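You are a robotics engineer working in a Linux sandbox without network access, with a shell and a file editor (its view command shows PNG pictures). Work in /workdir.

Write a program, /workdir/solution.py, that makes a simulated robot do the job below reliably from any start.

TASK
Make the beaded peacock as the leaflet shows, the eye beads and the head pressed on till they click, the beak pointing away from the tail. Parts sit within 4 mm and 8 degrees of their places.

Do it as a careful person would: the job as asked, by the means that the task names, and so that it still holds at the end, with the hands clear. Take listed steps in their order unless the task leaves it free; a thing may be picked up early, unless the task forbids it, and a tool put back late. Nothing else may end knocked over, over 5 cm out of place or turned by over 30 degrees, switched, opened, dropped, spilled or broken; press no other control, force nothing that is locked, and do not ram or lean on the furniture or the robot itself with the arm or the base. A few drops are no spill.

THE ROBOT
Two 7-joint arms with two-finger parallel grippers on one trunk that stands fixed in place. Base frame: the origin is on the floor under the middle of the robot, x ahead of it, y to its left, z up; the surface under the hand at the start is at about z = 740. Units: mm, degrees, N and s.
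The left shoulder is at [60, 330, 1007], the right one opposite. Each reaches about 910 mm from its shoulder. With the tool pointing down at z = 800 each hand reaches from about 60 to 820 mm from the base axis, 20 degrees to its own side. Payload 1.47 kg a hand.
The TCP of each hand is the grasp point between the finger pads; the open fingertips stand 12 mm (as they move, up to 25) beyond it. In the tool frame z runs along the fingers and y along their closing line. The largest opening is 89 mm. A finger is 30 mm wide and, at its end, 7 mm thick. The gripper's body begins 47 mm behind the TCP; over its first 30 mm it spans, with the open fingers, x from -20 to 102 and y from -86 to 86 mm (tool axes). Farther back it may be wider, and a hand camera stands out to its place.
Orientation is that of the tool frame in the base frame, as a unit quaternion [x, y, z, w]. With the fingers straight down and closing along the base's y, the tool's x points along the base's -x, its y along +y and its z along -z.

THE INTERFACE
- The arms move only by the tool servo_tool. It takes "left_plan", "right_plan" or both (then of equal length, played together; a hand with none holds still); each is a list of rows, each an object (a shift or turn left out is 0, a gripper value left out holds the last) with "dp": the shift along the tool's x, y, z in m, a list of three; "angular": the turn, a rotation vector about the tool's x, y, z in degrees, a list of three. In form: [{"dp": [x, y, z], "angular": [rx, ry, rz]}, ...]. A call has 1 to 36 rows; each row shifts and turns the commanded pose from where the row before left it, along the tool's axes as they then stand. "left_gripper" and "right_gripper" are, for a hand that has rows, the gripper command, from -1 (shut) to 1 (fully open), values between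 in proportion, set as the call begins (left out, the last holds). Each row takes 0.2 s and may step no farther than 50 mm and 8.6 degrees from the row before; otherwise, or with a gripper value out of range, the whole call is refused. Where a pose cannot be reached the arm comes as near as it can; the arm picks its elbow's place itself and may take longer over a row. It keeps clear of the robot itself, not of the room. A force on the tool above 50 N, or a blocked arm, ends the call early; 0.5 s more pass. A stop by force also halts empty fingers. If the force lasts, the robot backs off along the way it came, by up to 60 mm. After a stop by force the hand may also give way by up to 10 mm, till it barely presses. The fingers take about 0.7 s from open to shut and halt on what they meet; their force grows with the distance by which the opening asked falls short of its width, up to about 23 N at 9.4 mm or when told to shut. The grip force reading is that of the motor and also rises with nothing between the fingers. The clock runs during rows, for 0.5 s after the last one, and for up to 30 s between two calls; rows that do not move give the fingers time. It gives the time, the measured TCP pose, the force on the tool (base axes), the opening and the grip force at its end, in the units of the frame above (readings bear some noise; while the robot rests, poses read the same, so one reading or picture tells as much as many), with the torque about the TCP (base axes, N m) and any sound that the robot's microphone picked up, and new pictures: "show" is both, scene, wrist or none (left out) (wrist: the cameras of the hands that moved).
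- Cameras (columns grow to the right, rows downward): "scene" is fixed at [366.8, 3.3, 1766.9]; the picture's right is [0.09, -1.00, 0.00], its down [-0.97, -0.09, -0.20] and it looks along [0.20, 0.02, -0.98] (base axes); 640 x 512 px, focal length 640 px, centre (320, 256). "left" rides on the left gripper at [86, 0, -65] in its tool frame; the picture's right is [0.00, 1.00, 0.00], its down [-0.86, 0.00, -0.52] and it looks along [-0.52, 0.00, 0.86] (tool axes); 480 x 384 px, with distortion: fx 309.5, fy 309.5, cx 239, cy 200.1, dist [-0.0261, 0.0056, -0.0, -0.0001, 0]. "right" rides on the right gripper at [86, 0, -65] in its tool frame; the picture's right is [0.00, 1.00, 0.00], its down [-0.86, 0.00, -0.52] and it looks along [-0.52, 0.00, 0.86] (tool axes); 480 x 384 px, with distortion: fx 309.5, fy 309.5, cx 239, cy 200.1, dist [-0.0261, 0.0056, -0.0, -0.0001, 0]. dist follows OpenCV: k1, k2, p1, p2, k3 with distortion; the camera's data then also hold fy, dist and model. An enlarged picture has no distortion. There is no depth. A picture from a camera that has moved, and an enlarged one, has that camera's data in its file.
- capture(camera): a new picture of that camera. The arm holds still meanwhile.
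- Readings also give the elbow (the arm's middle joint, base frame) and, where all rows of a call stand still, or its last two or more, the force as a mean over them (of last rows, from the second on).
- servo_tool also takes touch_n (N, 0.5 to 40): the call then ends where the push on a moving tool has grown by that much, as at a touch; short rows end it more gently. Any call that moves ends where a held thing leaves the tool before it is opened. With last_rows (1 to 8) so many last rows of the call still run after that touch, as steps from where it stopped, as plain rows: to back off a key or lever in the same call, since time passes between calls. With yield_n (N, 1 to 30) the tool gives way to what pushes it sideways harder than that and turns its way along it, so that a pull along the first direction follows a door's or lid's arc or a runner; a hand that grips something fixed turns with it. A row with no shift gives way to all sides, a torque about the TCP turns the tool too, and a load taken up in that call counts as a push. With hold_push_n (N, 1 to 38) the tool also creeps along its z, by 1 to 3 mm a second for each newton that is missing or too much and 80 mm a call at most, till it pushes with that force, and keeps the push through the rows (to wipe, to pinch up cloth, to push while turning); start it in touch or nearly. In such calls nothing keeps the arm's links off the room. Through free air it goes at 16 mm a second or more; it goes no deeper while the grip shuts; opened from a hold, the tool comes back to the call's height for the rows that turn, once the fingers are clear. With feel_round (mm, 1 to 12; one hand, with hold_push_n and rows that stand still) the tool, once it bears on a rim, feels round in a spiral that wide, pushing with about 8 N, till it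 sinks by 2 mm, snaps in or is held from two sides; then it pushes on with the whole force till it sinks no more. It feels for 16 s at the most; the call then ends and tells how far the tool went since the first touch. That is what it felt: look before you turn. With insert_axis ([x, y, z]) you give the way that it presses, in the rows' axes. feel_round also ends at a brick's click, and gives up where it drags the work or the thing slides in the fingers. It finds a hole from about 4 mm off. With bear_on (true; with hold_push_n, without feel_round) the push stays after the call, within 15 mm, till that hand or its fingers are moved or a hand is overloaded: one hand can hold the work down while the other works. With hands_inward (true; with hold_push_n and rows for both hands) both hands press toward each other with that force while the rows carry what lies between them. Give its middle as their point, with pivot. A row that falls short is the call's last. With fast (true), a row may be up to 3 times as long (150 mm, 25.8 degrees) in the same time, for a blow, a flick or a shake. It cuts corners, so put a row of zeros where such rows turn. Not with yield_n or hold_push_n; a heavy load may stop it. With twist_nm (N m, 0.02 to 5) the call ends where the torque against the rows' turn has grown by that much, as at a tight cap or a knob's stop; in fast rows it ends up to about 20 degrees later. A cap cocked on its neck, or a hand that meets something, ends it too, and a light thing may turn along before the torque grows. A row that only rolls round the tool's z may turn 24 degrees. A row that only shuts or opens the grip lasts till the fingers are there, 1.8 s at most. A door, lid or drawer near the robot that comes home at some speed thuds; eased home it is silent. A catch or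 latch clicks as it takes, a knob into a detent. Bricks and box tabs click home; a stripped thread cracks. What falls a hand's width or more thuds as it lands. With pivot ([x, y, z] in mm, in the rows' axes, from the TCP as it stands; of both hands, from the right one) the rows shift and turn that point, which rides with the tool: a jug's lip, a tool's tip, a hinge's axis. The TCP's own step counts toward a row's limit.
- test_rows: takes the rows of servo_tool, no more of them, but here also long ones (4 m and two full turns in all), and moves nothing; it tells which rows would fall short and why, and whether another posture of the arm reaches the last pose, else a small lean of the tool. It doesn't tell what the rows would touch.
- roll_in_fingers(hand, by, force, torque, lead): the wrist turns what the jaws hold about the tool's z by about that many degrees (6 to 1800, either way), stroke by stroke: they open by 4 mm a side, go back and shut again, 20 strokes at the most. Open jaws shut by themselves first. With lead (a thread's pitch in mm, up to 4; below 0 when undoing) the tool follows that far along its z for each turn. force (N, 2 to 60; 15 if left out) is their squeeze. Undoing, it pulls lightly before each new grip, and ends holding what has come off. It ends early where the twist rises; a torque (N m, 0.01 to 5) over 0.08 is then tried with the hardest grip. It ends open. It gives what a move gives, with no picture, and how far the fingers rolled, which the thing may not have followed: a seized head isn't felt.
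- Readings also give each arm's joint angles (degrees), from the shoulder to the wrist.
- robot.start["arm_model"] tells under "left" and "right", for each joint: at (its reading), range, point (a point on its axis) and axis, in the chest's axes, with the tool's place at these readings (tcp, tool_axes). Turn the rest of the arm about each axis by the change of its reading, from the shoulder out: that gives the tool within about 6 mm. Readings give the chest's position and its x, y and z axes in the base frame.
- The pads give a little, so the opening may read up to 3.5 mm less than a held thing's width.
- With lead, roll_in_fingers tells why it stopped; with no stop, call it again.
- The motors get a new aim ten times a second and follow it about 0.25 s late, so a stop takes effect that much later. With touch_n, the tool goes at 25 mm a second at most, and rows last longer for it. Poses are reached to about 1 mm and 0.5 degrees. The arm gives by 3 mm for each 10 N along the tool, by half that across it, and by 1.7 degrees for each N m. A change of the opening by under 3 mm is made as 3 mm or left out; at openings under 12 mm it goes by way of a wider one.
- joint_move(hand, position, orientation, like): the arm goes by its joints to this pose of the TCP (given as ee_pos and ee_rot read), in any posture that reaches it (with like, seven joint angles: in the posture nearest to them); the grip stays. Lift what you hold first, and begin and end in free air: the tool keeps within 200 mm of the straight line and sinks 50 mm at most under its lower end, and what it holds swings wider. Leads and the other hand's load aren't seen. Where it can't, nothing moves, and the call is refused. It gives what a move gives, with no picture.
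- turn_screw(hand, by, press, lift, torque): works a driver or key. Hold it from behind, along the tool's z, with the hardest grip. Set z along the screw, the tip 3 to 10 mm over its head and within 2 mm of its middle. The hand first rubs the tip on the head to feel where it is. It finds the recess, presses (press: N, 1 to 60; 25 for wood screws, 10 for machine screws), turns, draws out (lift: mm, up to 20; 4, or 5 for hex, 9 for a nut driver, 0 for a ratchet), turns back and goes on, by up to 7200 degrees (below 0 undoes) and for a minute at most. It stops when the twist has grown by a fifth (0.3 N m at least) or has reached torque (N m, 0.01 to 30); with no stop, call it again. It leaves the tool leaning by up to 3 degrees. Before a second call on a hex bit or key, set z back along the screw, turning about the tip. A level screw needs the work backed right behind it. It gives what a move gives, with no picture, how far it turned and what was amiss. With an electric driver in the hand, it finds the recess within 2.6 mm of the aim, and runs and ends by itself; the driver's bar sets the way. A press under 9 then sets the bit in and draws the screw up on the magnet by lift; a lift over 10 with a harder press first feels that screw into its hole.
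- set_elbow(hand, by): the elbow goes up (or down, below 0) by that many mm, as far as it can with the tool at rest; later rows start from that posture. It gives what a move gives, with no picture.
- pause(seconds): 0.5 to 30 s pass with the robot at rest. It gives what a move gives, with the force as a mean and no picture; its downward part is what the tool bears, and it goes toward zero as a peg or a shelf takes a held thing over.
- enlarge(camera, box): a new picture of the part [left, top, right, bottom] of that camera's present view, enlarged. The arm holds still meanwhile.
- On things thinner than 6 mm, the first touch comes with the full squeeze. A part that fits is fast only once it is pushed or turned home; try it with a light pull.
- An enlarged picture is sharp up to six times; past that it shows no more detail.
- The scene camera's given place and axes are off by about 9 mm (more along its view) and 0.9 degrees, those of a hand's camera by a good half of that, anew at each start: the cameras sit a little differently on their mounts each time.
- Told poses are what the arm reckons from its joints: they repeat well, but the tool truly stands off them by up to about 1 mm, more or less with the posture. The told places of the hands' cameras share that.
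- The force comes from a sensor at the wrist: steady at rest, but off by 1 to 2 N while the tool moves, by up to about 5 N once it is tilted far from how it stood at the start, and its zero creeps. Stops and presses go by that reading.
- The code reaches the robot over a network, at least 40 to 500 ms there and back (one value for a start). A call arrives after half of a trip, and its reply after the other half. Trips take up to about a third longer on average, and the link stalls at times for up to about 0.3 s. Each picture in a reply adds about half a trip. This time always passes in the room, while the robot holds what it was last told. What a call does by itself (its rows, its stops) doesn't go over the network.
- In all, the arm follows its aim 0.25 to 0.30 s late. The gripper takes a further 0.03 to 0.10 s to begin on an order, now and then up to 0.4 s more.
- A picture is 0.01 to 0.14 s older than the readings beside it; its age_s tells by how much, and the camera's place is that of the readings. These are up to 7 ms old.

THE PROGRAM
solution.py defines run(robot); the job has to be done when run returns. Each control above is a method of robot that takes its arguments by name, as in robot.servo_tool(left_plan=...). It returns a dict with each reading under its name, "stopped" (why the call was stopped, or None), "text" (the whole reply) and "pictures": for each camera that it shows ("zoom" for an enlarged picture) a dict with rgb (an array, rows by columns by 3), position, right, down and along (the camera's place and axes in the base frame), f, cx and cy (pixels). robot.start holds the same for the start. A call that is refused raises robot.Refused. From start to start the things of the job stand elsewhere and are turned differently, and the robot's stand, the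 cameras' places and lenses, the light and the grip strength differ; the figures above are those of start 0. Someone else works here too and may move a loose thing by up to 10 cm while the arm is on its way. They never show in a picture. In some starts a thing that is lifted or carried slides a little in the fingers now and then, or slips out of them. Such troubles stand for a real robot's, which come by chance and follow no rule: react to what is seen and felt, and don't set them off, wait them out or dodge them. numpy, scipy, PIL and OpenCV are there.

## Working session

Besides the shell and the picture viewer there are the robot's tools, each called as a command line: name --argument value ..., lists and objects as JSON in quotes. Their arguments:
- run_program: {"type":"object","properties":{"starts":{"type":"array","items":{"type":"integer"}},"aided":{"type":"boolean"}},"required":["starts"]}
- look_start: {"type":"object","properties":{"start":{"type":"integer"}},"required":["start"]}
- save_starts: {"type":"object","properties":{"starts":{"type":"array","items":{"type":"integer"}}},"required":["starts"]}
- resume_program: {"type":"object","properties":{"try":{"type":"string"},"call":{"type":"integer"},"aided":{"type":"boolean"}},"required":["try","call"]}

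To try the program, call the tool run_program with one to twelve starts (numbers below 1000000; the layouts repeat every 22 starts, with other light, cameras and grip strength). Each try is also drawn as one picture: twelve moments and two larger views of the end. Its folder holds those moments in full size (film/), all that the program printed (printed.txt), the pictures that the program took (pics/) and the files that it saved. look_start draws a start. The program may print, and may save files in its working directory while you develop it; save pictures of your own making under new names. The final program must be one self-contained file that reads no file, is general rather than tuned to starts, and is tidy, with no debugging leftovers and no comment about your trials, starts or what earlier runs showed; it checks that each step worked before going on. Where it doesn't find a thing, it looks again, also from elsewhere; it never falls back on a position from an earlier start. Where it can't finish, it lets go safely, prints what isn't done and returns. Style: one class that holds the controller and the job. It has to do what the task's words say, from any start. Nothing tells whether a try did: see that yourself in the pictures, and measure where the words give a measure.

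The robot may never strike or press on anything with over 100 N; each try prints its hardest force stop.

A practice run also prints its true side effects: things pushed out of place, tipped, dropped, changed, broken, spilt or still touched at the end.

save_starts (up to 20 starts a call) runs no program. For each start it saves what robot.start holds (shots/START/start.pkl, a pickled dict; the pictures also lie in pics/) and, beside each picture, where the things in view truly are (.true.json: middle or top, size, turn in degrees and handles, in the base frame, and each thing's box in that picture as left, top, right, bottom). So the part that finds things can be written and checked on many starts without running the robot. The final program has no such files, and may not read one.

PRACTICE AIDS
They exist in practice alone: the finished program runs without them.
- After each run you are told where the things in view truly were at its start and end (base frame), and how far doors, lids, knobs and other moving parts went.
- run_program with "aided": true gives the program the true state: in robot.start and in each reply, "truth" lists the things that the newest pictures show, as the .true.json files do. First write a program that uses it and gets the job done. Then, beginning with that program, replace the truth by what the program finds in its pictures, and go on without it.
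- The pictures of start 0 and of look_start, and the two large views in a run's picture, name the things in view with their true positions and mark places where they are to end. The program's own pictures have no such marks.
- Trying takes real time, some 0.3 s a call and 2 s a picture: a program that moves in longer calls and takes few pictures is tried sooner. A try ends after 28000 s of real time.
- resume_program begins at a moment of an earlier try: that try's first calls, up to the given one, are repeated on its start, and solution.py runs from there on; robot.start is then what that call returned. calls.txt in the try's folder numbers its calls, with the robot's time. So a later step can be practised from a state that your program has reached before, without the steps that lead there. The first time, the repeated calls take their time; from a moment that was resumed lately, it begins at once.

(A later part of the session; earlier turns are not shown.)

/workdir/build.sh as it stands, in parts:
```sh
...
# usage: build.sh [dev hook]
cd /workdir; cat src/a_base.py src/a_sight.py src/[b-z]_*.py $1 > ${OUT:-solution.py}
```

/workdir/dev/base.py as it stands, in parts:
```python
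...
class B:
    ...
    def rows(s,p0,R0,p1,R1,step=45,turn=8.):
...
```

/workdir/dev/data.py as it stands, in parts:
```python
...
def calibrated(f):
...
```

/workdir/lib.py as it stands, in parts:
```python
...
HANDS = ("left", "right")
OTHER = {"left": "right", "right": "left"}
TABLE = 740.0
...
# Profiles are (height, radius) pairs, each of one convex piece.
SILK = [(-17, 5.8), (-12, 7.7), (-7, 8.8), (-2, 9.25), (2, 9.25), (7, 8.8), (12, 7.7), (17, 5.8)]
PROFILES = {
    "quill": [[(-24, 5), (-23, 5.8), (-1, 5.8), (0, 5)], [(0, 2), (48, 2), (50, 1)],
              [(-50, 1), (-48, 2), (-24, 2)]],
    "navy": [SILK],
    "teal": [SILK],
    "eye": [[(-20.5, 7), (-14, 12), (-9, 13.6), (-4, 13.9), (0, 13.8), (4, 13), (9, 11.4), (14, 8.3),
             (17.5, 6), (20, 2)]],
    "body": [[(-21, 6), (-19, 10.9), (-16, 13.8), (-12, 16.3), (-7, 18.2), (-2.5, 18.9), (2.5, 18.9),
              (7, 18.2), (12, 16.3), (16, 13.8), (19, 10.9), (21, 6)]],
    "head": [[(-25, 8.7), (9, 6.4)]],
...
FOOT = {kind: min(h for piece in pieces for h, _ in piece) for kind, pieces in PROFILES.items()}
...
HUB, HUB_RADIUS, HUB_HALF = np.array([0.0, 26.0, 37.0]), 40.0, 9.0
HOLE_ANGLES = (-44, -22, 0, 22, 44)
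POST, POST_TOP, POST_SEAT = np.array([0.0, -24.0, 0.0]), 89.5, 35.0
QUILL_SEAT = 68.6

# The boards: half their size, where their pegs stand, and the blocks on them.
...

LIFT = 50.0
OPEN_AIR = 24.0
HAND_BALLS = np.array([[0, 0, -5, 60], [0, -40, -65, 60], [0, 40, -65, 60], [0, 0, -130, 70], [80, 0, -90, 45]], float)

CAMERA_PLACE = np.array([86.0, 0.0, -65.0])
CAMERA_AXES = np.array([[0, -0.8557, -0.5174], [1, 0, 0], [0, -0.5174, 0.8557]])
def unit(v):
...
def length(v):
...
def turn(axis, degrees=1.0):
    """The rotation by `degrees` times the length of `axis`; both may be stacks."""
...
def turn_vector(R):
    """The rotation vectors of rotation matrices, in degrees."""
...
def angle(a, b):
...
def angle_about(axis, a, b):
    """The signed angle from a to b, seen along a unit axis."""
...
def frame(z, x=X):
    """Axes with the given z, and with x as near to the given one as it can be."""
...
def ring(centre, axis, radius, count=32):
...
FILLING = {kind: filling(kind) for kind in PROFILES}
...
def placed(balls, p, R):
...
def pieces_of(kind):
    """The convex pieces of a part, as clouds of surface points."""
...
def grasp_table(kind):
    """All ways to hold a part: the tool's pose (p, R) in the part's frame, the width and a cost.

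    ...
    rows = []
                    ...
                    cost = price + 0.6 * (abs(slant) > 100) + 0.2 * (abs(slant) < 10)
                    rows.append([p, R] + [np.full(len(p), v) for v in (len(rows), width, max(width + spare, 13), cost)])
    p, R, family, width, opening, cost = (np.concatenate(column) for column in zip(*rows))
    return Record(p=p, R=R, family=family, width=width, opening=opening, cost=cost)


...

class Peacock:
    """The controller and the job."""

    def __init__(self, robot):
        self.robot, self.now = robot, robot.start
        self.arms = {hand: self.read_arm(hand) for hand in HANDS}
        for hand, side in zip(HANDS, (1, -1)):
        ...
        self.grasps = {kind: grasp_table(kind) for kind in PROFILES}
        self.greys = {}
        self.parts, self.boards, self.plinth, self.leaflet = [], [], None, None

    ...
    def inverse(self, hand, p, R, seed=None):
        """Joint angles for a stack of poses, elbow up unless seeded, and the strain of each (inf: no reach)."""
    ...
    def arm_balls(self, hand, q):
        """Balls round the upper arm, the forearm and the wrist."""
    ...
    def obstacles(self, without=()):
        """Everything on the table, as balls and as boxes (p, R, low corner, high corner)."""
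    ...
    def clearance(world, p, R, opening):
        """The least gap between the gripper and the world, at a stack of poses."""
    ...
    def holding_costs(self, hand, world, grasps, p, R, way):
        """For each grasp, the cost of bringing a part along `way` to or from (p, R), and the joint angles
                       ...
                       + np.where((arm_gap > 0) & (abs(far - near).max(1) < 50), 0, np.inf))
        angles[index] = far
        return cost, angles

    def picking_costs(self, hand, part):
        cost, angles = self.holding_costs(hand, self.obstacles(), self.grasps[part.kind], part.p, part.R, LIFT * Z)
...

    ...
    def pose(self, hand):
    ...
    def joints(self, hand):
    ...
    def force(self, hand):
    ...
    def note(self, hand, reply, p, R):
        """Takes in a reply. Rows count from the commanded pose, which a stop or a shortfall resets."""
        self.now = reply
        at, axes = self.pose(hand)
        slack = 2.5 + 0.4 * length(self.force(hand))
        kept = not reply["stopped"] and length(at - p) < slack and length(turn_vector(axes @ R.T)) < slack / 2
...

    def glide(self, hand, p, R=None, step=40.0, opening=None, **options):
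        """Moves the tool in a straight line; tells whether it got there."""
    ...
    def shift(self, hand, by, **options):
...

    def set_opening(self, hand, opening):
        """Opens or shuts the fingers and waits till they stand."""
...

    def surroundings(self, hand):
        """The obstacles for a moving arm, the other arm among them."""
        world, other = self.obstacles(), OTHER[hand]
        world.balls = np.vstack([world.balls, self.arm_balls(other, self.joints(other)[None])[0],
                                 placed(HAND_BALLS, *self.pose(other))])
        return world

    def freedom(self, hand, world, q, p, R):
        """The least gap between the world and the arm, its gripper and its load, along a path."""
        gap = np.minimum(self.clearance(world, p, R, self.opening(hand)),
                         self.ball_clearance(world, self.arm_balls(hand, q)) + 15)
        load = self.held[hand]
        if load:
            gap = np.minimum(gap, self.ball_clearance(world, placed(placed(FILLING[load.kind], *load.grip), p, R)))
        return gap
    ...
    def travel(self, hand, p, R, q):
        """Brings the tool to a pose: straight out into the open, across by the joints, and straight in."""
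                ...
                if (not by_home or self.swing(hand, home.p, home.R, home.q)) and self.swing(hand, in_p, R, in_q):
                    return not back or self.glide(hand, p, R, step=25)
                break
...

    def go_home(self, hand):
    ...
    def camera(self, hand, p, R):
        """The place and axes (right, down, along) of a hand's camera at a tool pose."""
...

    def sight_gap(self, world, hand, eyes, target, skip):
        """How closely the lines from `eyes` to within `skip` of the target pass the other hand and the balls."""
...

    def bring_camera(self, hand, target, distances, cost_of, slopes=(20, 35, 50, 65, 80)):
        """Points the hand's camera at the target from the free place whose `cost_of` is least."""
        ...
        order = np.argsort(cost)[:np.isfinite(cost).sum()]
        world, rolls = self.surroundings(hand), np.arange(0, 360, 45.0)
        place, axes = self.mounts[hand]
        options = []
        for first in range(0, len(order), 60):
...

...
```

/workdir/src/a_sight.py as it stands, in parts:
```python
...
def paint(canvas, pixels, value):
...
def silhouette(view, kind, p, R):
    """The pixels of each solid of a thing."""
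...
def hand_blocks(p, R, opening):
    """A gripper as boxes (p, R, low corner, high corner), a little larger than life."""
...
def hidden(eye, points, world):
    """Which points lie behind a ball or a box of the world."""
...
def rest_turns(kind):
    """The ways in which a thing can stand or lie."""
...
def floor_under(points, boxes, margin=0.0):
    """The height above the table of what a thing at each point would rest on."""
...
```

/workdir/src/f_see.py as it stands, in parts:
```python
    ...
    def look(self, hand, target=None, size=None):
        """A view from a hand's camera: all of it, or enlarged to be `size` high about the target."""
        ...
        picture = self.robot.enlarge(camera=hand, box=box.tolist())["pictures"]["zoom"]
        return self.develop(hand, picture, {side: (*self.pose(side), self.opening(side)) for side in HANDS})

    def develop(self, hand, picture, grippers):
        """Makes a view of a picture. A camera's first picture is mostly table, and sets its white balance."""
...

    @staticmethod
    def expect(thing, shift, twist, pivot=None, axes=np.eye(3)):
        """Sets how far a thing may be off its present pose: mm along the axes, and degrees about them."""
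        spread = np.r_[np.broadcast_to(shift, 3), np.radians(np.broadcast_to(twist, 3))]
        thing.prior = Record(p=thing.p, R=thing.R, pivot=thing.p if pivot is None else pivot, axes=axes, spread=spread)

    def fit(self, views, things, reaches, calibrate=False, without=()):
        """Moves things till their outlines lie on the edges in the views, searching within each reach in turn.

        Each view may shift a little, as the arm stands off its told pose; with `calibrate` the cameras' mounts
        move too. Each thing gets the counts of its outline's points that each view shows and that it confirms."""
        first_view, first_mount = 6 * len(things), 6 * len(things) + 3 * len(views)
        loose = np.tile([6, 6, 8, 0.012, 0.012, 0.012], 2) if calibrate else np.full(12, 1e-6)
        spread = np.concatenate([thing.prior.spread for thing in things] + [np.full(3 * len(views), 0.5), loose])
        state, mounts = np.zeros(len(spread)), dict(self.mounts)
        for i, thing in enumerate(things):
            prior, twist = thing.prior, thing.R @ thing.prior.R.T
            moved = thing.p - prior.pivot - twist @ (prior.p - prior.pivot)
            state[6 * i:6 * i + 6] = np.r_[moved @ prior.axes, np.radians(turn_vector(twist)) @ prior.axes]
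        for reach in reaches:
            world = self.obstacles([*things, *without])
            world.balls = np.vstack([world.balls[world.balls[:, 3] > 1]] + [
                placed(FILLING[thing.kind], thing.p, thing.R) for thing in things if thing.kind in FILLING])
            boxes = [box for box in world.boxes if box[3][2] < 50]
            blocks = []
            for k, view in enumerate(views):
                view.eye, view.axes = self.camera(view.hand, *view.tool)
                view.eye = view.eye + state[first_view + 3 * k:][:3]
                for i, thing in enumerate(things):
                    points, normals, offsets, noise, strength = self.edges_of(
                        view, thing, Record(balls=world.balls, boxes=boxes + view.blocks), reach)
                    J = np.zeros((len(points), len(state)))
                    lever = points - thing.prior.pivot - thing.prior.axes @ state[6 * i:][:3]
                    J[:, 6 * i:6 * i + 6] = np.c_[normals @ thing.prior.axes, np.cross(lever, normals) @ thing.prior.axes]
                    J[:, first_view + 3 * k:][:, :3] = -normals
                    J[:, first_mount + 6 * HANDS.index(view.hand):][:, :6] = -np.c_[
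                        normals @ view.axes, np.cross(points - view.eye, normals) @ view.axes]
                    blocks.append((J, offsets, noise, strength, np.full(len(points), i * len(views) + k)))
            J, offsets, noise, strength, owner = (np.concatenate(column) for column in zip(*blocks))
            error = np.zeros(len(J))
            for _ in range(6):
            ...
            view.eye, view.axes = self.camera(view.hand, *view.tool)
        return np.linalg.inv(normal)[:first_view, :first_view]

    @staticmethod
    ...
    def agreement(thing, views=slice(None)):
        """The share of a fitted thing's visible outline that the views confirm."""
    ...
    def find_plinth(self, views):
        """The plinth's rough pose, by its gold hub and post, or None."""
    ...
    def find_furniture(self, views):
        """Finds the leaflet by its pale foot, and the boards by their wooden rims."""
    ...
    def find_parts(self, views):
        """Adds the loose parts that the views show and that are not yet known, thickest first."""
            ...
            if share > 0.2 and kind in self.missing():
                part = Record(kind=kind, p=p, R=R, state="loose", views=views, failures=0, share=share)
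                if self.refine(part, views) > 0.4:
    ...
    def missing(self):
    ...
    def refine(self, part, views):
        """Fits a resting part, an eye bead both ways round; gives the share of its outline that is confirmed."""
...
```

View /workdir/v/s.png

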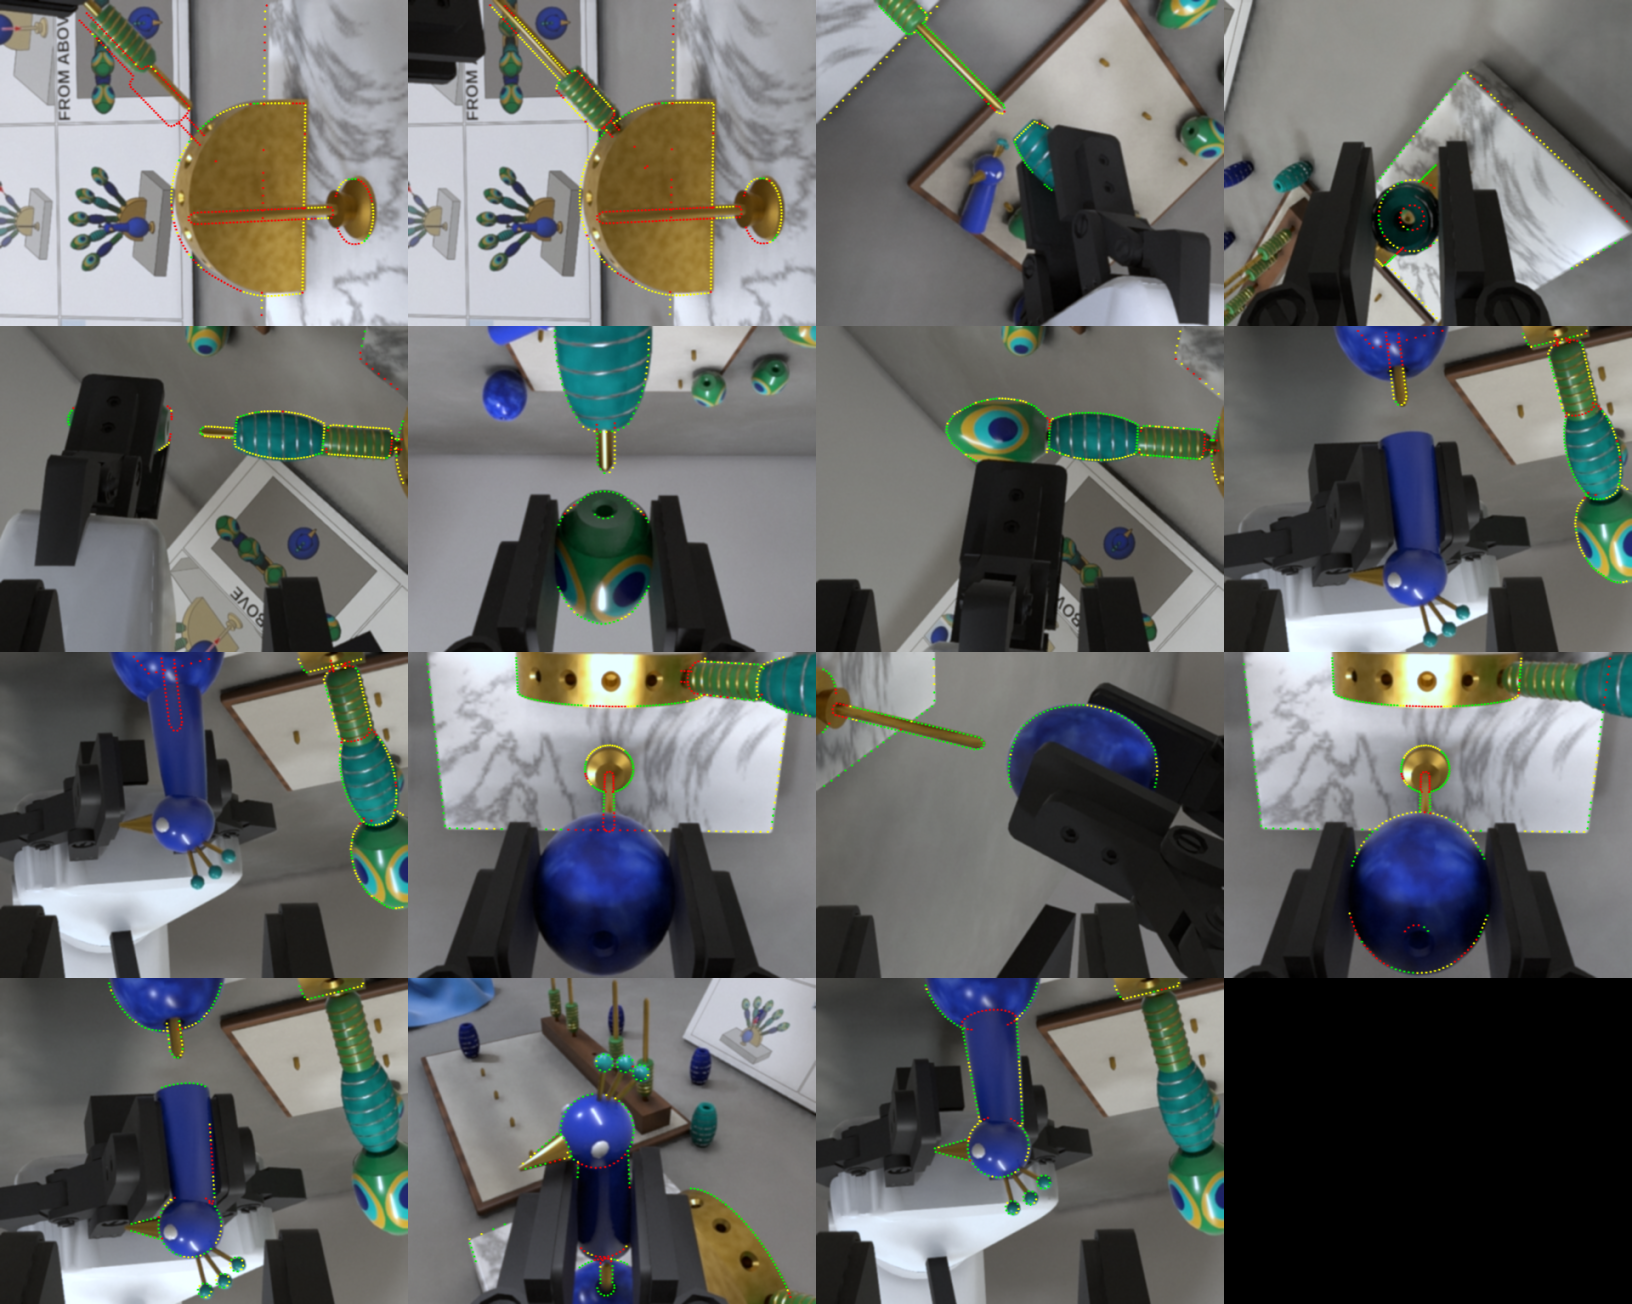

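```bash
cd /workdir
python3 - <<'E'
s=open('src/a_base.py').read()
s=s.replace("SILK = [(-17, 5.8), (-12, 7.7), (-7, 8.8), (-2, 9.25), (2, 9.25), (7, 8.8), (12, 7.7), (17, 5.8)]","SILK = [(-17.3, 5.7), (-12, 7.7), (-7, 8.8), (-2, 9.25), (2, 9.25), (7, 8.8), (12, 7.7), (17.3, 5.7)]")
s=s.replace("[[(-24, 5), (-23, 5.8), (-1, 5.8), (0, 5)], [(0, 2), (48, 2), (50, 1)],","[[(-24, 5), (-23, 5.8), (-0.5, 5.8), (0.5, 5)], [(0.5, 2), (48, 2), (50, 1)],")
s=s.replace("""[[(-20.5, 7), (-14, 12), (-9, 13.6), (-4, 13.9), (0, 13.8), (4, 13), (9, 11.4), (14, 8.3),
             (17.5, 6), (20, 2)]]""","""[[(-20.5, 7), (-14, 11.6), (-9, 13.2), (-4, 13.6), (0, 13.4), (4, 12.7), (9, 11.2), (14, 8.3),
             (17.5, 6), (20.2, 2)]]""")
s=s.replace("[[(-21, 6), (-19, 10.9)","[[(-21.3, 6), (-19, 10.9)").replace("(19, 10.9), (21, 6)]]","(19, 10.9), (21.3, 6)]]")
s=s.replace("QUILL_SEAT = 68.6\n",'''# For each kind: how far its seat lies from the hub's centre, its quill's middle or the post's foot on the table,
# how far it slides once it has entered, and the hardest push that it gets.
SEATS = {"quill": (68.6, 21.4, 12), "navy": (18.3, 49, 8), "teal": (18.3, 49, 8), "eye": (57, 13.5, 42),
         "body": (56.4, 54.5, 8), "head": (103, 11.5, 42)}
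CLICKING = ("eye", "head")
# The leaflet's steps as (kind, hole in the hub); None stands for the post.
STEPS = ([("quill", slot) for slot in (0, 4, 1, 3, 2)] + [("navy", slot) for slot in (0, 4, 2)]
         + [("teal", slot) for slot in (1, 3)] + [("eye", slot) for slot in (0, 4, 1, 3, 2)]
         + [("body", None), ("head", None)])
''')
s=s.replace("LIFT = 50.0\n","LIFT = 50.0\nHOVER = 12.0\n")
open('src/a_base.py','w').write(s)

s=open('src/b_init.py').read()
s=s.replace('''class Peacock:
    """The controller and the job."""
''','''class Peacock:
    """The controller and the job."""

    class Setback(Exception):
        """A step did not work out and has to be tried afresh."""
''')
s=s.replace("self.greys = {}\n","self.greys, self.heard, self.bad_poses = {}, \"\", []\n        self.calibrated = self.up_to_date = False\n")
open('src/b_init.py','w').write(s)

s=open('src/d_plan.py').read()
s=s.replace("""        angles[index] = far
""","""        for bad_hand, bad_p, bad_R in self.bad_poses:
            if bad_hand == hand:
                apart = length(turn_vector(axes[index] @ bad_R.T)) / 30 + length(at[index] - bad_p) / 60
                cost[index] += 4 * np.exp(-apart ** 2)
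        angles[index] = far
""")
a=s.index("    def picking_costs")
s=s[:a]+'''    @staticmethod
    def lift_of(part):
        """The way that a part comes free: along its axis if it may be on a peg or a wire."""
        return LIFT * (part.R[:, 2] if part.R[2, 2] > 0.6 else Z)

    def picking_costs(self, hand, part):
        grasps = self.grasps[part.kind]
        cost, angles = self.holding_costs(hand, self.obstacles(), grasps, part.p, part.R, self.lift_of(part))
        return cost + grasps.cost, angles

    def placing_costs(self, hand, part, site):
        """For each grasp, the cost of the best way to put the part at the site with it."""
        grasps = self.grasps[part.kind]
        cost = self.holding_costs(hand, self.obstacles([part]), grasps, site.p, site.R, site.way)[0]
        best = np.full(grasps.family[-1] + 1, np.inf)
        np.minimum.at(best, grasps.family, cost)
        return best[grasps.family]

    def part_at(self, kind, slot):
        return next((part for part in self.parts if part.state == "set" and (part.kind, part.slot) == (kind, slot)), None)

    def site(self, kind, slot):
        """Where a part belongs: its pose, the way that it comes from, and the thing that takes it."""
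        host, (seat, slide, _) = self.plinth, SEATS[kind]
        if slot is None:
            base, axis = host.p + host.R @ POST, host.R[:, 2]
        elif kind == "quill":
            base, axis = host.p + host.R @ HUB, host.R @ turn(Y, float(HOLE_ANGLES[slot])) @ Z
        else:
            host = self.part_at("quill", slot)
            base, axis = host.p, host.R[:, 2]
        return Record(p=base + seat * axis, R=frame(axis, -self.plinth.R[:, 1]), way=(slide + HOVER) * axis,
                      host=host, mouth=base + (seat + slide + FOOT[kind]) * axis)

    def rest_sites(self, kind):
        """Ways to set a part down on a free spot of the table that both hands reach, upright ones first."""
        spots = np.array([(x, y, TABLE + 20) for x in range(380, 621, 20) for y in range(-260, 261, 20)], float)
        world = self.obstacles()
        room = (length(spots[:, None, :2] - world.balls[:, :2]) - world.balls[:, 3]).min(1)
        room = np.where(floor_under(spots, world.boxes) > 0, 0, np.minimum(room, 90))
        spot = spots[np.argmax(room - length(spots - [450, 0, TABLE]) / 8)] - 20 * Z
        turns = rest_turns(kind)
        upright, lying = turns[turns[:, 2, 2] > 0.9], turns[turns[:, 2, 2] < 0.9]
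        turns = [*([] if kind == "quill" else upright[::2]), *lying[::len(lying) // 6]]
        cloud = np.vstack(pieces_of(kind))
        return [Record(p=spot - (cloud @ R[2]).min() * Z, R=R, way=30 * Z) for R in turns]

    def plan(self, kind, site):
        """The best way on toward a site: a part, a hand, a grasp, and a place to rest the part if it needs a new grip."""
        loose = [part for part in self.parts if part.kind == kind and part.state == "loose"]
        if not loose:
            raise self.Setback(f"no {kind} is to be seen")
        pairs = sorted(((part, hand) for part in loose for hand in HANDS),
                       key=lambda pair: length(pair[0].p - self.arms[pair[1]].points[0]))
        placing, picking, plans = {}, [], []

        def offer(cost, part, hand, angles, rest):
            i = np.argmin(cost)
            plans.append(Record(cost=cost[i], part=part, hand=hand, grasp=i, q=angles[i], rest=rest))
            return min(plan.cost for plan in plans)

        for part, hand in pairs:
            if hand not in placing:
                placing[hand] = self.placing_costs(hand, part, site)
            picking.append((*self.picking_costs(hand, part), part, hand))
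            if offer(picking[-1][0] + placing[hand], part, hand, picking[-1][1], None) < 2.5:
                break
        cost, angles, part, hand = min(picking, key=lambda option: option[0].min())
        best = min(plan.cost for plan in plans)
        for rest in self.rest_sites(kind) if best > 6 and np.isfinite(cost.min()) and part.rests < 2 else []:
            first = cost + self.placing_costs(hand, part, rest) + 3
            if first.min() < best - 1:
                moved = Record(kind=kind, p=rest.p, R=rest.R, state="loose")
                self.parts.append(moved)
                second = min((self.picking_costs(side, moved)[0] + placing[side]).min() for side in HANDS)
                self.parts.pop()
                best = offer(first + second, part, hand, angles, rest)
                if best < cost.min() + 7:
                    break
        if not np.isfinite(best):
            raise self.Setback(f"no {kind} can be brought to its place")
        return min(plans, key=lambda plan: plan.cost)
'''
open('src/d_plan.py','w').write(s)

s=open('src/e_move.py').read()
s=s.replace('''        self.now = reply
        at, axes''','''        self.now = reply
        self.heard += str(reply.get("heard") or "")
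        at, axes''')
s=s.replace('''    def set_opening(''','''    def steer(self, hand, p, R, **options):
        """Glides so that the measured pose, not the commanded one, ends at (p, R)."""
        (at, axes), (aim, aim_axes) = self.pose(hand), self.aim[hand]
        return self.glide(hand, aim + p - at, R @ axes.T @ aim_axes, **options)

    def set_opening(''')
s=s.replace('''    def surroundings(self, hand):
        """The obstacles for a moving arm, the other arm among them."""
        world, other = self.obstacles(), OTHER[hand]
        world.balls = np.vstack([world.balls, self.arm_balls(other, self.joints(other)[None])[0],
                                 placed(HAND_BALLS, *self.pose(other))])
        return world
''','''    def surroundings(self, hand):
        """The obstacles for a moving arm, the other arm and its load among them."""
        world, other = self.obstacles(), OTHER[hand]
        balls = [world.balls, self.arm_balls(other, self.joints(other)[None])[0], placed(HAND_BALLS, *self.pose(other))]
        if self.held[other]:
            balls.append(placed(FILLING[self.held[other].kind], *self.carried(other)))
        world.balls = np.vstack(balls)
        return world

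    def carried(self, hand):
        """The pose of the part in a hand."""
        (p, R), (offset, axes) = self.pose(hand), self.held[hand].grip
        return p + R @ offset, R @ axes
''')
s=s.replace("return not back or self.glide(hand, p, R, step=25)","return not back or self.glide(hand, p, R, step=5, touch_n=8)")
a=s.index("    def sight_gap");b=s.index("    def bring_camera")
s=s[:a]+s[b:]
s=s.replace("def bring_camera(self, hand, target, distances, cost_of, slopes=(20, 35, 50, 65, 80)):","def bring_camera(self, hand, target, distances, cost_of, slopes=(20, 35, 50, 65, 80), keep_clear=()):")
s=s.replace('''        world, rolls = self.surroundings(hand), np.arange(0, 360, 45.0)
''','''        world, rolls = self.surroundings(hand), np.arange(0, 360, 45.0)
        world.balls = np.vstack([world.balls, *keep_clear])
''')
open('src/e_move.py','w').write(s)

s=open('src/f_see.py').read()
s=s.replace("np.full(3 * len(views), 0.5), loose])","[np.repeat(nudges, 3), loose])").replace("for thing in things] + [[np.repeat","for thing in things] + [np.repeat")
s=s.replace("        spread = np.concatenate([thing.prior","        nudges = [0.5 if calibrate else 0.3 + length(view.eye - things[0].p) / 500 for view in views]\n        spread = np.concatenate([thing.prior")
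s=s.replace("        return np.linalg.inv(normal)[:first_view, :first_view]\n","")
s=s.replace('''        return self.develop(hand, picture, {side: (*self.pose(side), self.opening(side)) for side in HANDS})
''','''        view = self.develop(hand, picture, {side: (*self.pose(side), self.opening(side)) for side in HANDS})
        for side in HANDS:
            for pixels in silhouette(view, self.held[side].kind, *self.carried(side)) if self.held[side] else []:
                paint(view.clear, pixels.mean(0) + 1.3 * (pixels - pixels.mean(0)), 0)
        return view
''')
s=s.replace('views=views, failures=0, share=share)','views=views, rests=0)')
open('src/f_see.py','w').write(s)
E
cat > src/g_job.py <<'E'

    # ---------------------------------------------------------------- surveying

    def overview(self, hand, target, offset):
        """A view down on a point of the table from the side of the hand, or None if the camera cannot get there."""
        for height in (310, 400):
            eye = target + offset + height * Z
            R = frame(target - eye, X if hand == "right" else -X) @ CAMERA_AXES.T
            p = eye - R @ CAMERA_PLACE
            q, strain = self.inverse(hand, p[None], R[None])
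            if np.isfinite(strain[0]) and self.travel(hand, p, R, q[0]):
                return self.look(hand)
        return None

    def sweep(self, x, lean, reach):
        """Overlapping views along a strip across the table."""
        views = []
        for hand, side in zip(HANDS, (1, -1)):
            self.go_home(OTHER[hand])
            for k in range(reach - 1, -1, -1):
                target = np.array([x, 30 + side * (70 + 130 * k), TABLE])
                views.append(self.overview(hand, target, (lean * (-1) ** k - 20) * X))
        return [view for view in views if view]

    def calibrate(self, views):
        """Finds how the cameras sit on their mounts, from views of the plinth from all round."""
        views, target = list(views), self.plinth.p + 30 * Z
        for hand in HANDS[::-1]:
            self.go_home(OTHER[hand])
            for azimuth in (180.0, 60.0, -60.0):
                way = turn(Z, azimuth) @ turn(Y, 38.0) @ Z
                if self.bring_camera(hand, target, (270, 320), slopes=(50, 65),
                                     cost_of=lambda eyes: angle(eyes - target, way) / 10 + length(eyes - target) / 200):
                    views.append(self.look(hand, target, 250))
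        self.expect(self.plinth, (10, 10, 0.3), (0.1, 0.1, 8))
        self.fit(views, [self.plinth], (14, 10, 6, 3, 2, 1.5, 1), calibrate=True)
        self.calibrated = self.agreement(self.plinth) > 0.6
        if not self.calibrated:
            self.mounts = {hand: (CAMERA_PLACE, CAMERA_AXES) for hand in HANDS}

    def follow_plinth(self, p, R, but=()):
        """Moves the parts that are set along with the plinth, which stood at (p, R)."""
        twist = self.plinth.R @ R.T
        for part in self.parts:
            if part.state == "set" and not any(part is other for other in but):
                part.p, part.R = self.plinth.p + twist @ (part.p - p), twist @ part.R

    def place_plinth(self, views):
        """Finds the plinth where it was, or else anew; tells whether it did."""
        old = self.plinth
        for guess in ([lambda: Record(kind="plinth", p=old.p, R=old.R)] if self.calibrated else []) + [
                lambda: self.find_plinth(views)]:
            self.plinth = guess()
            if self.plinth and not self.calibrated:
                self.calibrate(views)
            if self.plinth and self.calibrated:
                self.expect(self.plinth, (5, 5, 0.3), (0.1, 0.1, 5))
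                self.fit(views, [self.plinth], (8, 5, 3, 2, 1.5))
                if self.agreement(self.plinth) > 0.5:
                    if old:
                        self.follow_plinth(old.p, old.R)
                    return True
        self.plinth = old
        return False

    def survey(self):
        """Looks over the table afresh, and again from elsewhere and farther out while anything is missing."""
        views, known = [], self.parts
        for x, lean, reach in ((600, 60, 4), (610, -110, 4), (400, 50, 5), (780, -90, 5)):
            views += self.sweep(x, lean, reach)
            if not self.place_plinth(views):
                continue
            self.find_furniture(views)
            self.parts = [part for part in known if part.state != "loose"]
            self.find_parts(views)
            if not self.missing():
                break
        if not self.plinth:
            raise self.Setback("the plinth is not to be seen")
        self.up_to_date = not self.missing()

    # ---------------------------------------------------------------- taking and carrying

    def lose(self, part, why):
        """Forgets a part that is not where it was thought to be."""
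        self.parts = [other for other in self.parts if other is not part]
        self.up_to_date = False
        raise self.Setback(why)

    def check_grip(self, hand):
        part = self.held[hand]
        if self.opening(hand) < 0.55 * part.width:
            self.held[hand] = None
            self.lose(part, f"the {part.kind} has left the fingers")

    def reach_for(self, hand, p, R, q, goal):
        """Travels to a pose from which the tool goes on to `goal`, a point that is shunned if this fails."""
        self.go_home(OTHER[hand])
        there = self.travel(hand, p, R, q)
        if self.held[hand]:
            self.check_grip(hand)
        if not there:
            self.bad_poses.append((hand, goal, R))
            raise self.Setback("the hand did not get there")

    def take(self, plan):
        """Checks from close by that the part lies as planned, grips it and lifts it."""
        hand, part, grasps, i = plan.hand, plan.part, self.grasps[plan.part.kind], plan.grasp
        opening, axis = grasps.opening[i], part.R[:, 2]
        p, R = part.p + part.R @ grasps.p[i], part.R @ grasps.R[i]
        above = p + self.lift_of(part)
        wide = self.clearance(self.obstacles(), above[None], R[None], 55)[0] > 12
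        self.glide(hand, self.aim[hand][0], opening=55 if wide else opening)
        self.reach_for(hand, above, R, plan.q, p)
        part.views = part.views + [self.look(hand, part.p, 120)]
        self.refine(part, part.views)
        if part.shown[-1] > 15 and self.agreement(part, -1) < 0.4:
            self.lose(part, f"the {part.kind} is no longer there")
        one = Record(p=grasps.p[[i]], R=grasps.R[[i]], opening=grasps.opening[[i]] - 1)
        cost = self.holding_costs(hand, self.obstacles(), one, part.p, part.R, self.lift_of(part))[0]
        if angle(axis, part.R[:, 2]) > 25 or not np.isfinite(cost[0]):
            raise self.Setback(f"the {part.kind} needs another grasp")
        p, R, way = part.p + part.R @ grasps.p[i], part.R @ grasps.R[i], self.lift_of(part)
        self.glide(hand, p + 0.9 * way, R, opening=opening)
        if abs(self.opening(hand) - opening) > 4:
            self.set_opening(hand, opening)
        self.steer(hand, p, R, step=5, touch_n=5)
        if length(self.pose(hand)[0] - p) < 3:
            self.set_opening(hand, 0)
        at, axes = self.pose(hand)
        if not -4 < self.opening(hand) - grasps.width[i] < 2.5 or self.opening(hand) < 2:
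            self.set_opening(hand, opening)
            self.shift(hand, way, step=15)
            self.bad_poses.append((hand, p, R))
            self.lose(part, f"the fingers did not close on the {part.kind}")
        part.grip = (part.p - at) @ axes * [1, 0, 1], grasps.R[i].T
        part.state, part.width, part.opening, self.held[hand] = "held", grasps.width[i], opening, part
        part.pinch = part.grip[0] + part.grip[1][:, 2] * grasps.height[i]
        self.shift(hand, way, step=12)
        self.check_grip(hand)

    def placings(self, hand, site):
        """The tool's poses that put the held part at a site, as it is turned about its axis: (costs, p, R, q)."""
        part = self.held[hand]
        R = turn(Z, np.arange(0, 1 if part.kind == "head" else 360, 7.5)) @ part.grip[1].T
        ways = Record(p=-R @ part.grip[0], R=R, opening=np.full(len(R), part.opening))
        cost, q = self.holding_costs(hand, self.obstacles(), ways, site.p, site.R, site.way)
        return cost, site.p + ways.p @ site.R.T, site.R @ R, q

    def carry(self, hand, site):
        """Brings the held part to the start of its way into a site."""
        cost, p, R, q = self.placings(hand, site)
        best = np.argmin(cost)
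        if not np.isfinite(cost[best]):
            raise self.Setback("the part cannot be placed in this grip")
        self.reach_for(hand, p[best] + site.way, R[best], q[best], p[best])

    def let_go(self, hand, state):
        """Opens the fingers and draws them back."""
        part = self.held[hand]
        part.p, part.R = self.carried(hand)
        self.set_opening(hand, part.opening)
        part.state, part.views, self.held[hand] = state, [], None
        self.shift(hand, -40 * self.pose(hand)[1][:, 2], step=12)
        return part

    def put_down(self, hand, rest):
        """Sets the held part on the table, for a new grip."""
        self.carry(hand, rest)
        self.shift(hand, -rest.way - 3 * Z, step=4, touch_n=3)
        self.check_grip(hand)
        part = self.let_go(hand, "loose")
        part.p, part.R, part.rests = part.p * [1, 1, 0] + rest.p * Z, part.R, part.rests + 1
        part.views = [self.look(hand, part.p, 120)]
        if self.refine(part, part.views) < 0.4:
            self.lose(part, f"the {part.kind} did not stay where it was put")

    def free_hand(self, hand):
        """Sets down whatever the hand holds, in any way that it can."""
        for rest in self.rest_sites(self.held[hand].kind):
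            if np.isfinite(self.placings(hand, rest)[0].min()):
                return self.put_down(hand, rest)
        p, R = self.pose(hand)
        self.go_home(OTHER[hand])
        self.travel(hand, rest.p + 80 * Z, R, self.inverse(hand, rest.p[None] + 80 * Z, R[None])[0][0])
        self.shift(hand, (TABLE - self.pose(hand)[0][2]) * Z, step=5, touch_n=3)
        self.shift(hand, 2 * Z)
        self.lose(self.let_go(hand, "loose"), "the part was set down as it came")

    # ---------------------------------------------------------------- fitting the parts

    def watch(self, hand, site, views):
        """Brings the other hand's camera to a new side of the held part and its site."""
        part, axis = self.held[hand], unit(site.way)
        p, R = self.pose(hand)
        tools = np.array([p, p - site.way, p - site.way - 40 * R[:, 2]])
        turns = np.tile(R, (3, 1, 1))
        arm = self.arm_balls(hand, self.inverse(hand, tools, turns, self.joints(hand))[0])
        world = self.obstacles([site.host])
        world = Record(balls=np.vstack([world.balls[world.balls[:, 3] > 1], arm[0] - [0, 0, 0, 10]]),
                       boxes=world.boxes + hand_blocks(p, R, self.opening(hand)))
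        foot = site.mouth + HOVER * axis
        radius = max(r for _, r in PROFILES[part.kind][0])
        probes = np.vstack([ring(site.mouth + 3 * axis, axis, 5, 8), ring(site.mouth + 5 * axis, axis, 2, 4)]
                           + [ring(foot + h * axis, axis, r, 6) for h, r in ((0, 6), (7, radius), (-2 * FOOT[part.kind] / 3, radius),
                                                                             (-4 * FOOT[part.kind] / 3, radius))])
        worth = np.repeat([0.5, 0.4, 0.25, 0.15, 0.1], [12, 6, 6, 6, 6])

        def cost_of(eyes):
            ways = unit(eyes - site.mouth)
            cost = abs(angle(ways, axis) - 85) / 30 + length(eyes - site.mouth) / 200
            for view in views[1:]:
                cost += 3 * np.cos(np.radians(angle_about(axis, view.eye - site.mouth, ways))) ** 2
            return cost + np.array([hidden(eye, probes, world) @ worth for eye in eyes[:len(eyes) // 3]] * 3)

        return self.bring_camera(OTHER[hand], site.mouth + 10 * axis, (250, 320, 400), cost_of,
                                 keep_clear=[*arm, *placed(HAND_BALLS, tools, turns)])

    def fit_with_plinth(self, views, parts, reaches):
        """Fits parts together with the plinth, which the other set parts follow."""
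        p, R = self.plinth.p, self.plinth.R
        self.expect(self.plinth, (1, 1, 0.2), (0.05, 0.05, 0.7))
        self.fit(views, parts + [self.plinth], reaches)
        self.follow_plinth(p, R, but=parts)

    def expect_seated(self, part, along):
        """A set part may lean a little with its quill, and lie off its seat by about `along`."""
        pivot = self.plinth.p + self.plinth.R @ (POST if part.slot is None else HUB)
        self.expect(part, (0.7, 0.7, along), (1.5, 1.5, 10), pivot + 28 * part.R[:, 2], part.R)

    def sight_in(self, hand, slot):
        """Measures the held part and the thing that takes it in the same pictures, from several sides."""
        part = self.held[hand]
        site = self.site(part.kind, slot)
        host, (p, R) = site.host, self.pose(hand)
        views, start = [self.look(hand, site.mouth + 15 * unit(site.way), 130)], (host.p, host.R)
        for more in (2, 1):
            for _ in range(more):
                if self.watch(hand, site, views):
                    views.append(self.look(OTHER[hand], site.mouth + 12 * unit(site.way), 140))
            part.p, part.R = self.carried(hand)
            self.expect(part, (4, 0.8, 4), (2.5, 7, 2.5) if part.kind != "head" else 6, p + R @ part.pinch, R)
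            if host is not self.plinth:
                host.p, host.R = start
                self.expect_seated(host, 1.5)
            self.fit_with_plinth(views, [part] + [host] * (host is not self.plinth), (9, 6, 4, 2.5, 1.5, 1))
            if min(self.agreement(part), self.agreement(host)) > 0.55:
                break
        if self.agreement(host) < 0.35:
            self.up_to_date = False
            raise self.Setback("the peacock is not where it was")
        if self.agreement(part) < 0.35:
            raise self.Setback(f"the {part.kind} is not to be seen in the fingers")
        part.grip = (part.p - p) @ R, R.T @ part.R

    def seated_tool(self, hand, site):
        """The tool's pose that seats the held part with the least turn."""
        part, (_, axes) = self.held[hand], self.carried(hand)
        goal = site.R if part.kind == "head" else site.R @ turn(Z, angle_about(site.R[:, 2], site.R[:, 0], axes[:, 0]))
        R = goal @ part.grip[1].T
        return site.p - R @ part.grip[0], R

    def push_home(self, hand, site):
        """Slides the held part onto its seat, giving way to side forces; gives how far short of it the part stays."""
        kind, axis = self.held[hand].kind, unit(site.way)
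        _, slide, limit = SEATS[kind]
        p, R = self.seated_tool(hand, site)
        self.steer(hand, p + (slide + 8) * axis, R, step=10)
        self.steer(hand, p + (slide + 4) * axis, R, step=3)
        zero, self.heard = self.force(hand), ""
        self.shift(hand, -(slide + 4) * axis, step=4, touch_n=4)
        for _ in range(24):
            short, load = (self.pose(hand)[0] - p) @ axis, self.force(hand) - zero
            push = load @ axis
            done = "snap" in self.heard if kind in CLICKING else short < 0.8 or (short < 2.5 and push > 4)
            if done or short < -7 or push > (min(limit, 12) if short > slide - 3 else limit):
                break
            self.check_grip(hand)
            relief = 0.1 * (load - push * axis)
            if push < 2 and short > 6:
                self.shift(hand, relief - short * axis, step=4, touch_n=5)
            if push >= 2 or (self.pose(hand)[0] - p) @ axis > short - 1:
                self.shift(hand, relief - 2.2 * axis)
        short, load = (self.pose(hand)[0] - p) @ axis, self.force(hand) - zero
        if length(load) > 3:
            self.shift(hand, 0.4 * load @ axis * axis)
        return 0.0 if "snap" in self.heard else short

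    def confirm(self, part, views):
        """Checks that a part sits on its seat. One that hangs above it counts as loose again."""
        site = self.site(part.kind, part.slot)
        axis, spin, trials = site.R[:, 2], part.R[:, 0], []
        for above in np.arange(0, SEATS[part.kind][1], 8):
            part.p, part.R = site.p + above * axis, frame(axis, spin)
            self.expect_seated(part, 3)
            self.fit(views, [part], (5, 3, 1.5, 1))
            trials.append((self.agreement(part), part.p, part.R))
            if not above and (part.shown.sum() < 25 or self.agreement(part) > 0.65):
                break
        share, part.p, part.R = max(trials, key=lambda trial: trial[0])
        if part.shown.sum() >= 25 and share < 0.3:
            self.lose(part, f"the {part.kind} is not at its place")
        if (part.p - site.p) @ axis > 3:
            part.state, part.views = "loose", views
            raise self.Setback(f"the {part.kind} is not home")

    def insert(self, hand, slot):
        """Puts the held part in its place; it stays in the hand if it does not go on."""
        part = self.held[hand]
        self.carry(hand, self.site(part.kind, slot))
        self.sight_in(hand, slot)
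        site = self.site(part.kind, slot)
        cost, _, turns, _ = self.placings(hand, site)
        if not np.isfinite(cost[length(turn_vector(turns @ self.pose(hand)[1].T)) < 25]).any():
            raise self.Setback(f"the {part.kind} has shifted in the fingers")
        short = self.push_home(hand, site)
        self.check_grip(hand)
        slide = SEATS[part.kind][1]
        if "snap" not in self.heard if part.kind in CLICKING else short > slide - 12:
            self.shift(hand, (slide + HOVER - short) * unit(site.way), step=8)
            raise self.Setback(f"the {part.kind} did not go on")
        part.slot = slot
        self.let_go(hand, "set")
        self.confirm(part, [self.look(side, site.p, 140) for side in HANDS if self.faces(side, site.p)])

    def faces(self, hand, point):
        eye, axes = self.camera(hand, *self.pose(hand))
        return angle(axes[:, 2], point - eye) < 30 and length(point - eye) < 480

    # ---------------------------------------------------------------- the job

    def advance(self, kind, slot, setbacks):
        """Takes the next move toward one step of the leaflet."""
        if not self.up_to_date:
            self.survey()
        hand = next((hand for hand in HANDS if self.held[hand]), None)
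        if hand:
            self.held[hand].tries += 1
            if self.held[hand].tries > 3 or self.held[hand].kind != kind:
                return self.free_hand(hand)
            return self.insert(hand, slot)
        plan = self.plan(kind, self.site(kind, slot)) 
        self.take(plan)
        plan.part.tries = 0
        if plan.rest:
            self.put_down(plan.hand, plan.rest)

    def undone(self):
        return [step for step in STEPS if not self.part_at(*step)]

    def build(self):
        """Works through the leaflet's steps in their order, and gives up on one that fails again and again."""
        setbacks = {step: 0 for step in STEPS}
        while self.undone():
            step = self.undone()[0]
            try:
                if not self.plinth:
                    self.survey()
                self.advance(*step, setbacks[step])
            except self.Setback as setback:
                print(f"{step[0]}: {setback}")
                setbacks[step] += 1
                if setbacks[step] > 12:
                    return

    def finish(self):
        """Leaves both hands empty and clear, and tells what is not done."""
        for hand in HANDS:
            try:
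                if self.held[hand]:
                    self.free_hand(hand)
            except self.Setback:
                pass
            self.go_home(hand)
        if self.undone():
            print("Not done:", ", ".join(kind if slot is None else f"{kind} {slot + 1}" for kind, slot in self.undone()))
        else:
            print("The peacock is complete.")


def run(robot):
    peacock = Peacock(robot)
    peacock.build()
    peacock.finish()
E
python3 - <<'E'
s=open('/workdir/src/a_base.py').read()
s=s.replace("""rows.append([p, R] + [np.full(len(p), v) for v in (len(rows), width, max(width + spare, 13), cost)])
    p, R, family, width, opening, cost = (np.concatenate(column) for column in zip(*rows))
    return Record(p=p, R=R, family=family, width=width, opening=opening, cost=cost)""","""values = len(rows), height, width, max(width + spare, 13), cost
                    rows.append([p, R] + [np.full(len(p), value) for value in values])
    names = "p", "R", "family", "height", "width", "opening", "cost"
    return Record(**{name: np.concatenate(column) for name, column in zip(names, zip(*rows))})""")
open('/workdir/src/a_base.py','w').write(s)
E
OUT=lib.py ./build.sh
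cat > dev/offline.py <<'E'
sys=__import__('sys');sys.path.insert(0,'/workdir/dev')
from data import *
for f in sys.argv[1:]:
    s,views,strips,T=calibrated(f);s.find_furniture(strips);s.find_parts(strips);t0=time.time();out=[]
    for kind,slot in STEPS:
        site=s.site(kind,slot)
        try:
            p=s.plan(kind,site);o='%s%s%.1f'%(kind[0],p.hand[0].upper(),p.cost);part=p.part
            if p.rest:
                part.p,part.R,part.rests=p.rest.p,p.rest.R,1;p=s.plan(kind,site);o+='>%s%s%.1f'%('u' if part.R[2,2]>.9 else 'l',p.hand[0].upper(),p.cost);part=p.part
        except s.Setback as e:
            part=[x for x in s.parts if x.kind==kind and x.state=='loose'][0]
            o='%s!!%s(pick %s place %s)'%(kind[0],part.p.round(),[s.picking_costs(h,part)[0].min().round(1).item() for h in HANDS],[s.placing_costs(h,part,site).min().round(1).item() for h in HANDS])
        part.p,part.R,part.state,part.slot=site.p,site.R,'set',slot;out.append(o)
    print(f,'%.0fs'%(time.time()-t0),' '.join(out),flush=True)
E
export OMP_NUM_THREADS=1 OPENBLAS_NUM_THREADS=1; (python3 dev/offline.py 0 2 3 6 7 8 > /tmp/o1 2>&1 & python3 dev/offline.py 11 13 16 19 20 21 > /tmp/o2 2>&1; wait); cat /tmp/o1 /tmp/o2
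```

```text
0 43s qL0.8 qL0.8 qL1.1 qL1.1 qL1.1 nL2.0 nL1.7 nL1.4 tL1.9 tL1.6 eR2.1 eR1.8 eR2.6 eR7.2 eR4.1 bR1.8 hR5.2
2 47s qL0.7 qL0.8 qL1.1 qL1.1 qL1.1 nL1.9 nL1.3 nL1.4 tL1.6 tL1.4 eR1.8 eR2.1 eR2.6 eL3.5 eR7.3 bR1.7 hR9.2
3 49s qL0.7 qL0.8 qL1.1 qL1.1 qL1.1 nL1.5 nL2.0 nL1.4 tL1.4 tL2.0 eR2.7 eR2.6 eR3.3 eR3.0 eR3.9 bR1.7 h!![ 730. -282.  749.](pick [inf, inf] place [0.4, 0.4])
6 57s qL0.7 qL0.8 qL1.1 qL1.1 qL1.1 nL1.6 nR1.9 nL4.9 tL1.4 tL7.8 eR2.3 eR2.0 eR3.4 eR3.5 eR13.2>lL3.1 bR1.6 h!![ 518. -199.  749.](pick [5.6, 5.6] place [0.8, 0.4])
7 39s qL0.8 qL0.8 qL1.1 qL1.1 qL1.1 nL2.1 nL1.9 nL5.4 tL1.9 tL1.4 eR2.2 eR2.0 eR2.6 eL3.7 eR8.0 bR1.9 h!![ 563. -209.  758.](pick [inf, inf] place [0.4, 0.4])
8 40s qL1.3 qL0.7 qL1.1 qL1.1 qL1.1 nR5.0 nL1.6 nL1.9 tL1.9 tL1.4 eR2.1 eR2.3 eR3.0 eR5.9 eR8.4 bR6.1>uL1.6 hR4.7
11 51s qL0.7 qL0.8 qL1.1 qL1.1 qL1.1 nL1.9 nL1.7 nL1.4 tL1.7 tL1.4 eR2.1 eR2.1 eR2.8 eR3.3 eL7.0 bL1.6 h!![ 690. -277.  749.](pick [inf, 4.7] place [0.4, 0.4])
13 49s qL0.7 qL0.8 qL1.0 qL1.1 qL1.1 nL1.5 nL1.6 nL1.4 tL1.4 tL1.9 eR2.4 eR2.1 eR3.3 eR3.2 eR4.3 bR1.6 h!![ 539. -208.  758.](pick [inf, 3.1] place [0.4, 0.4])
16 52s qL0.7 qL0.8 qL1.1 qL1.1 qL1.1 nL1.6 nL2.1 nL1.5 tL1.6 tL6.7 eR2.5 eR2.1 eR3.3 eR3.8 eR6.8 bR1.6 h!![ 648. -318.  758.](pick [inf, 3.4] place [0.7, 0.4])
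19 52s qL0.7 qL0.7 qL1.1 qL1.1 qL1.1 nL1.9 nL1.7 nL1.4 tL1.6 tL1.6 eR2.0 eR2.8 eR3.0 eL4.1 eL5.0 bR1.9 hR12.7>lL4.5
20 36s qL0.8 qL0.8 qL1.1 qL1.1 qL1.1 nL1.3 nL1.6 nL1.4 tL1.6 tL1.4 eR2.2 eR2.5 eR5.8 eR3.4 e!![ 743. -175.  754.](pick [inf, inf] place [0.3, 0.3]) bR1.8 h!![ 735. -217.  749.](pick [inf, inf] place [0.4, 0.4])
21 47s qL0.8 qL0.8 qL1.1 qL1.1 qL1.1 nL1.5 nL2.0 nL1.4 tL1.4 tL1.9 eR2.3 eR3.4 eR5.5 eR10.9>lR2.4 eR13.5>lR3.2 bR1.6 h!![571. -71. 749.](pick [5.6, 5.6] place [0.4, 0.4])
```

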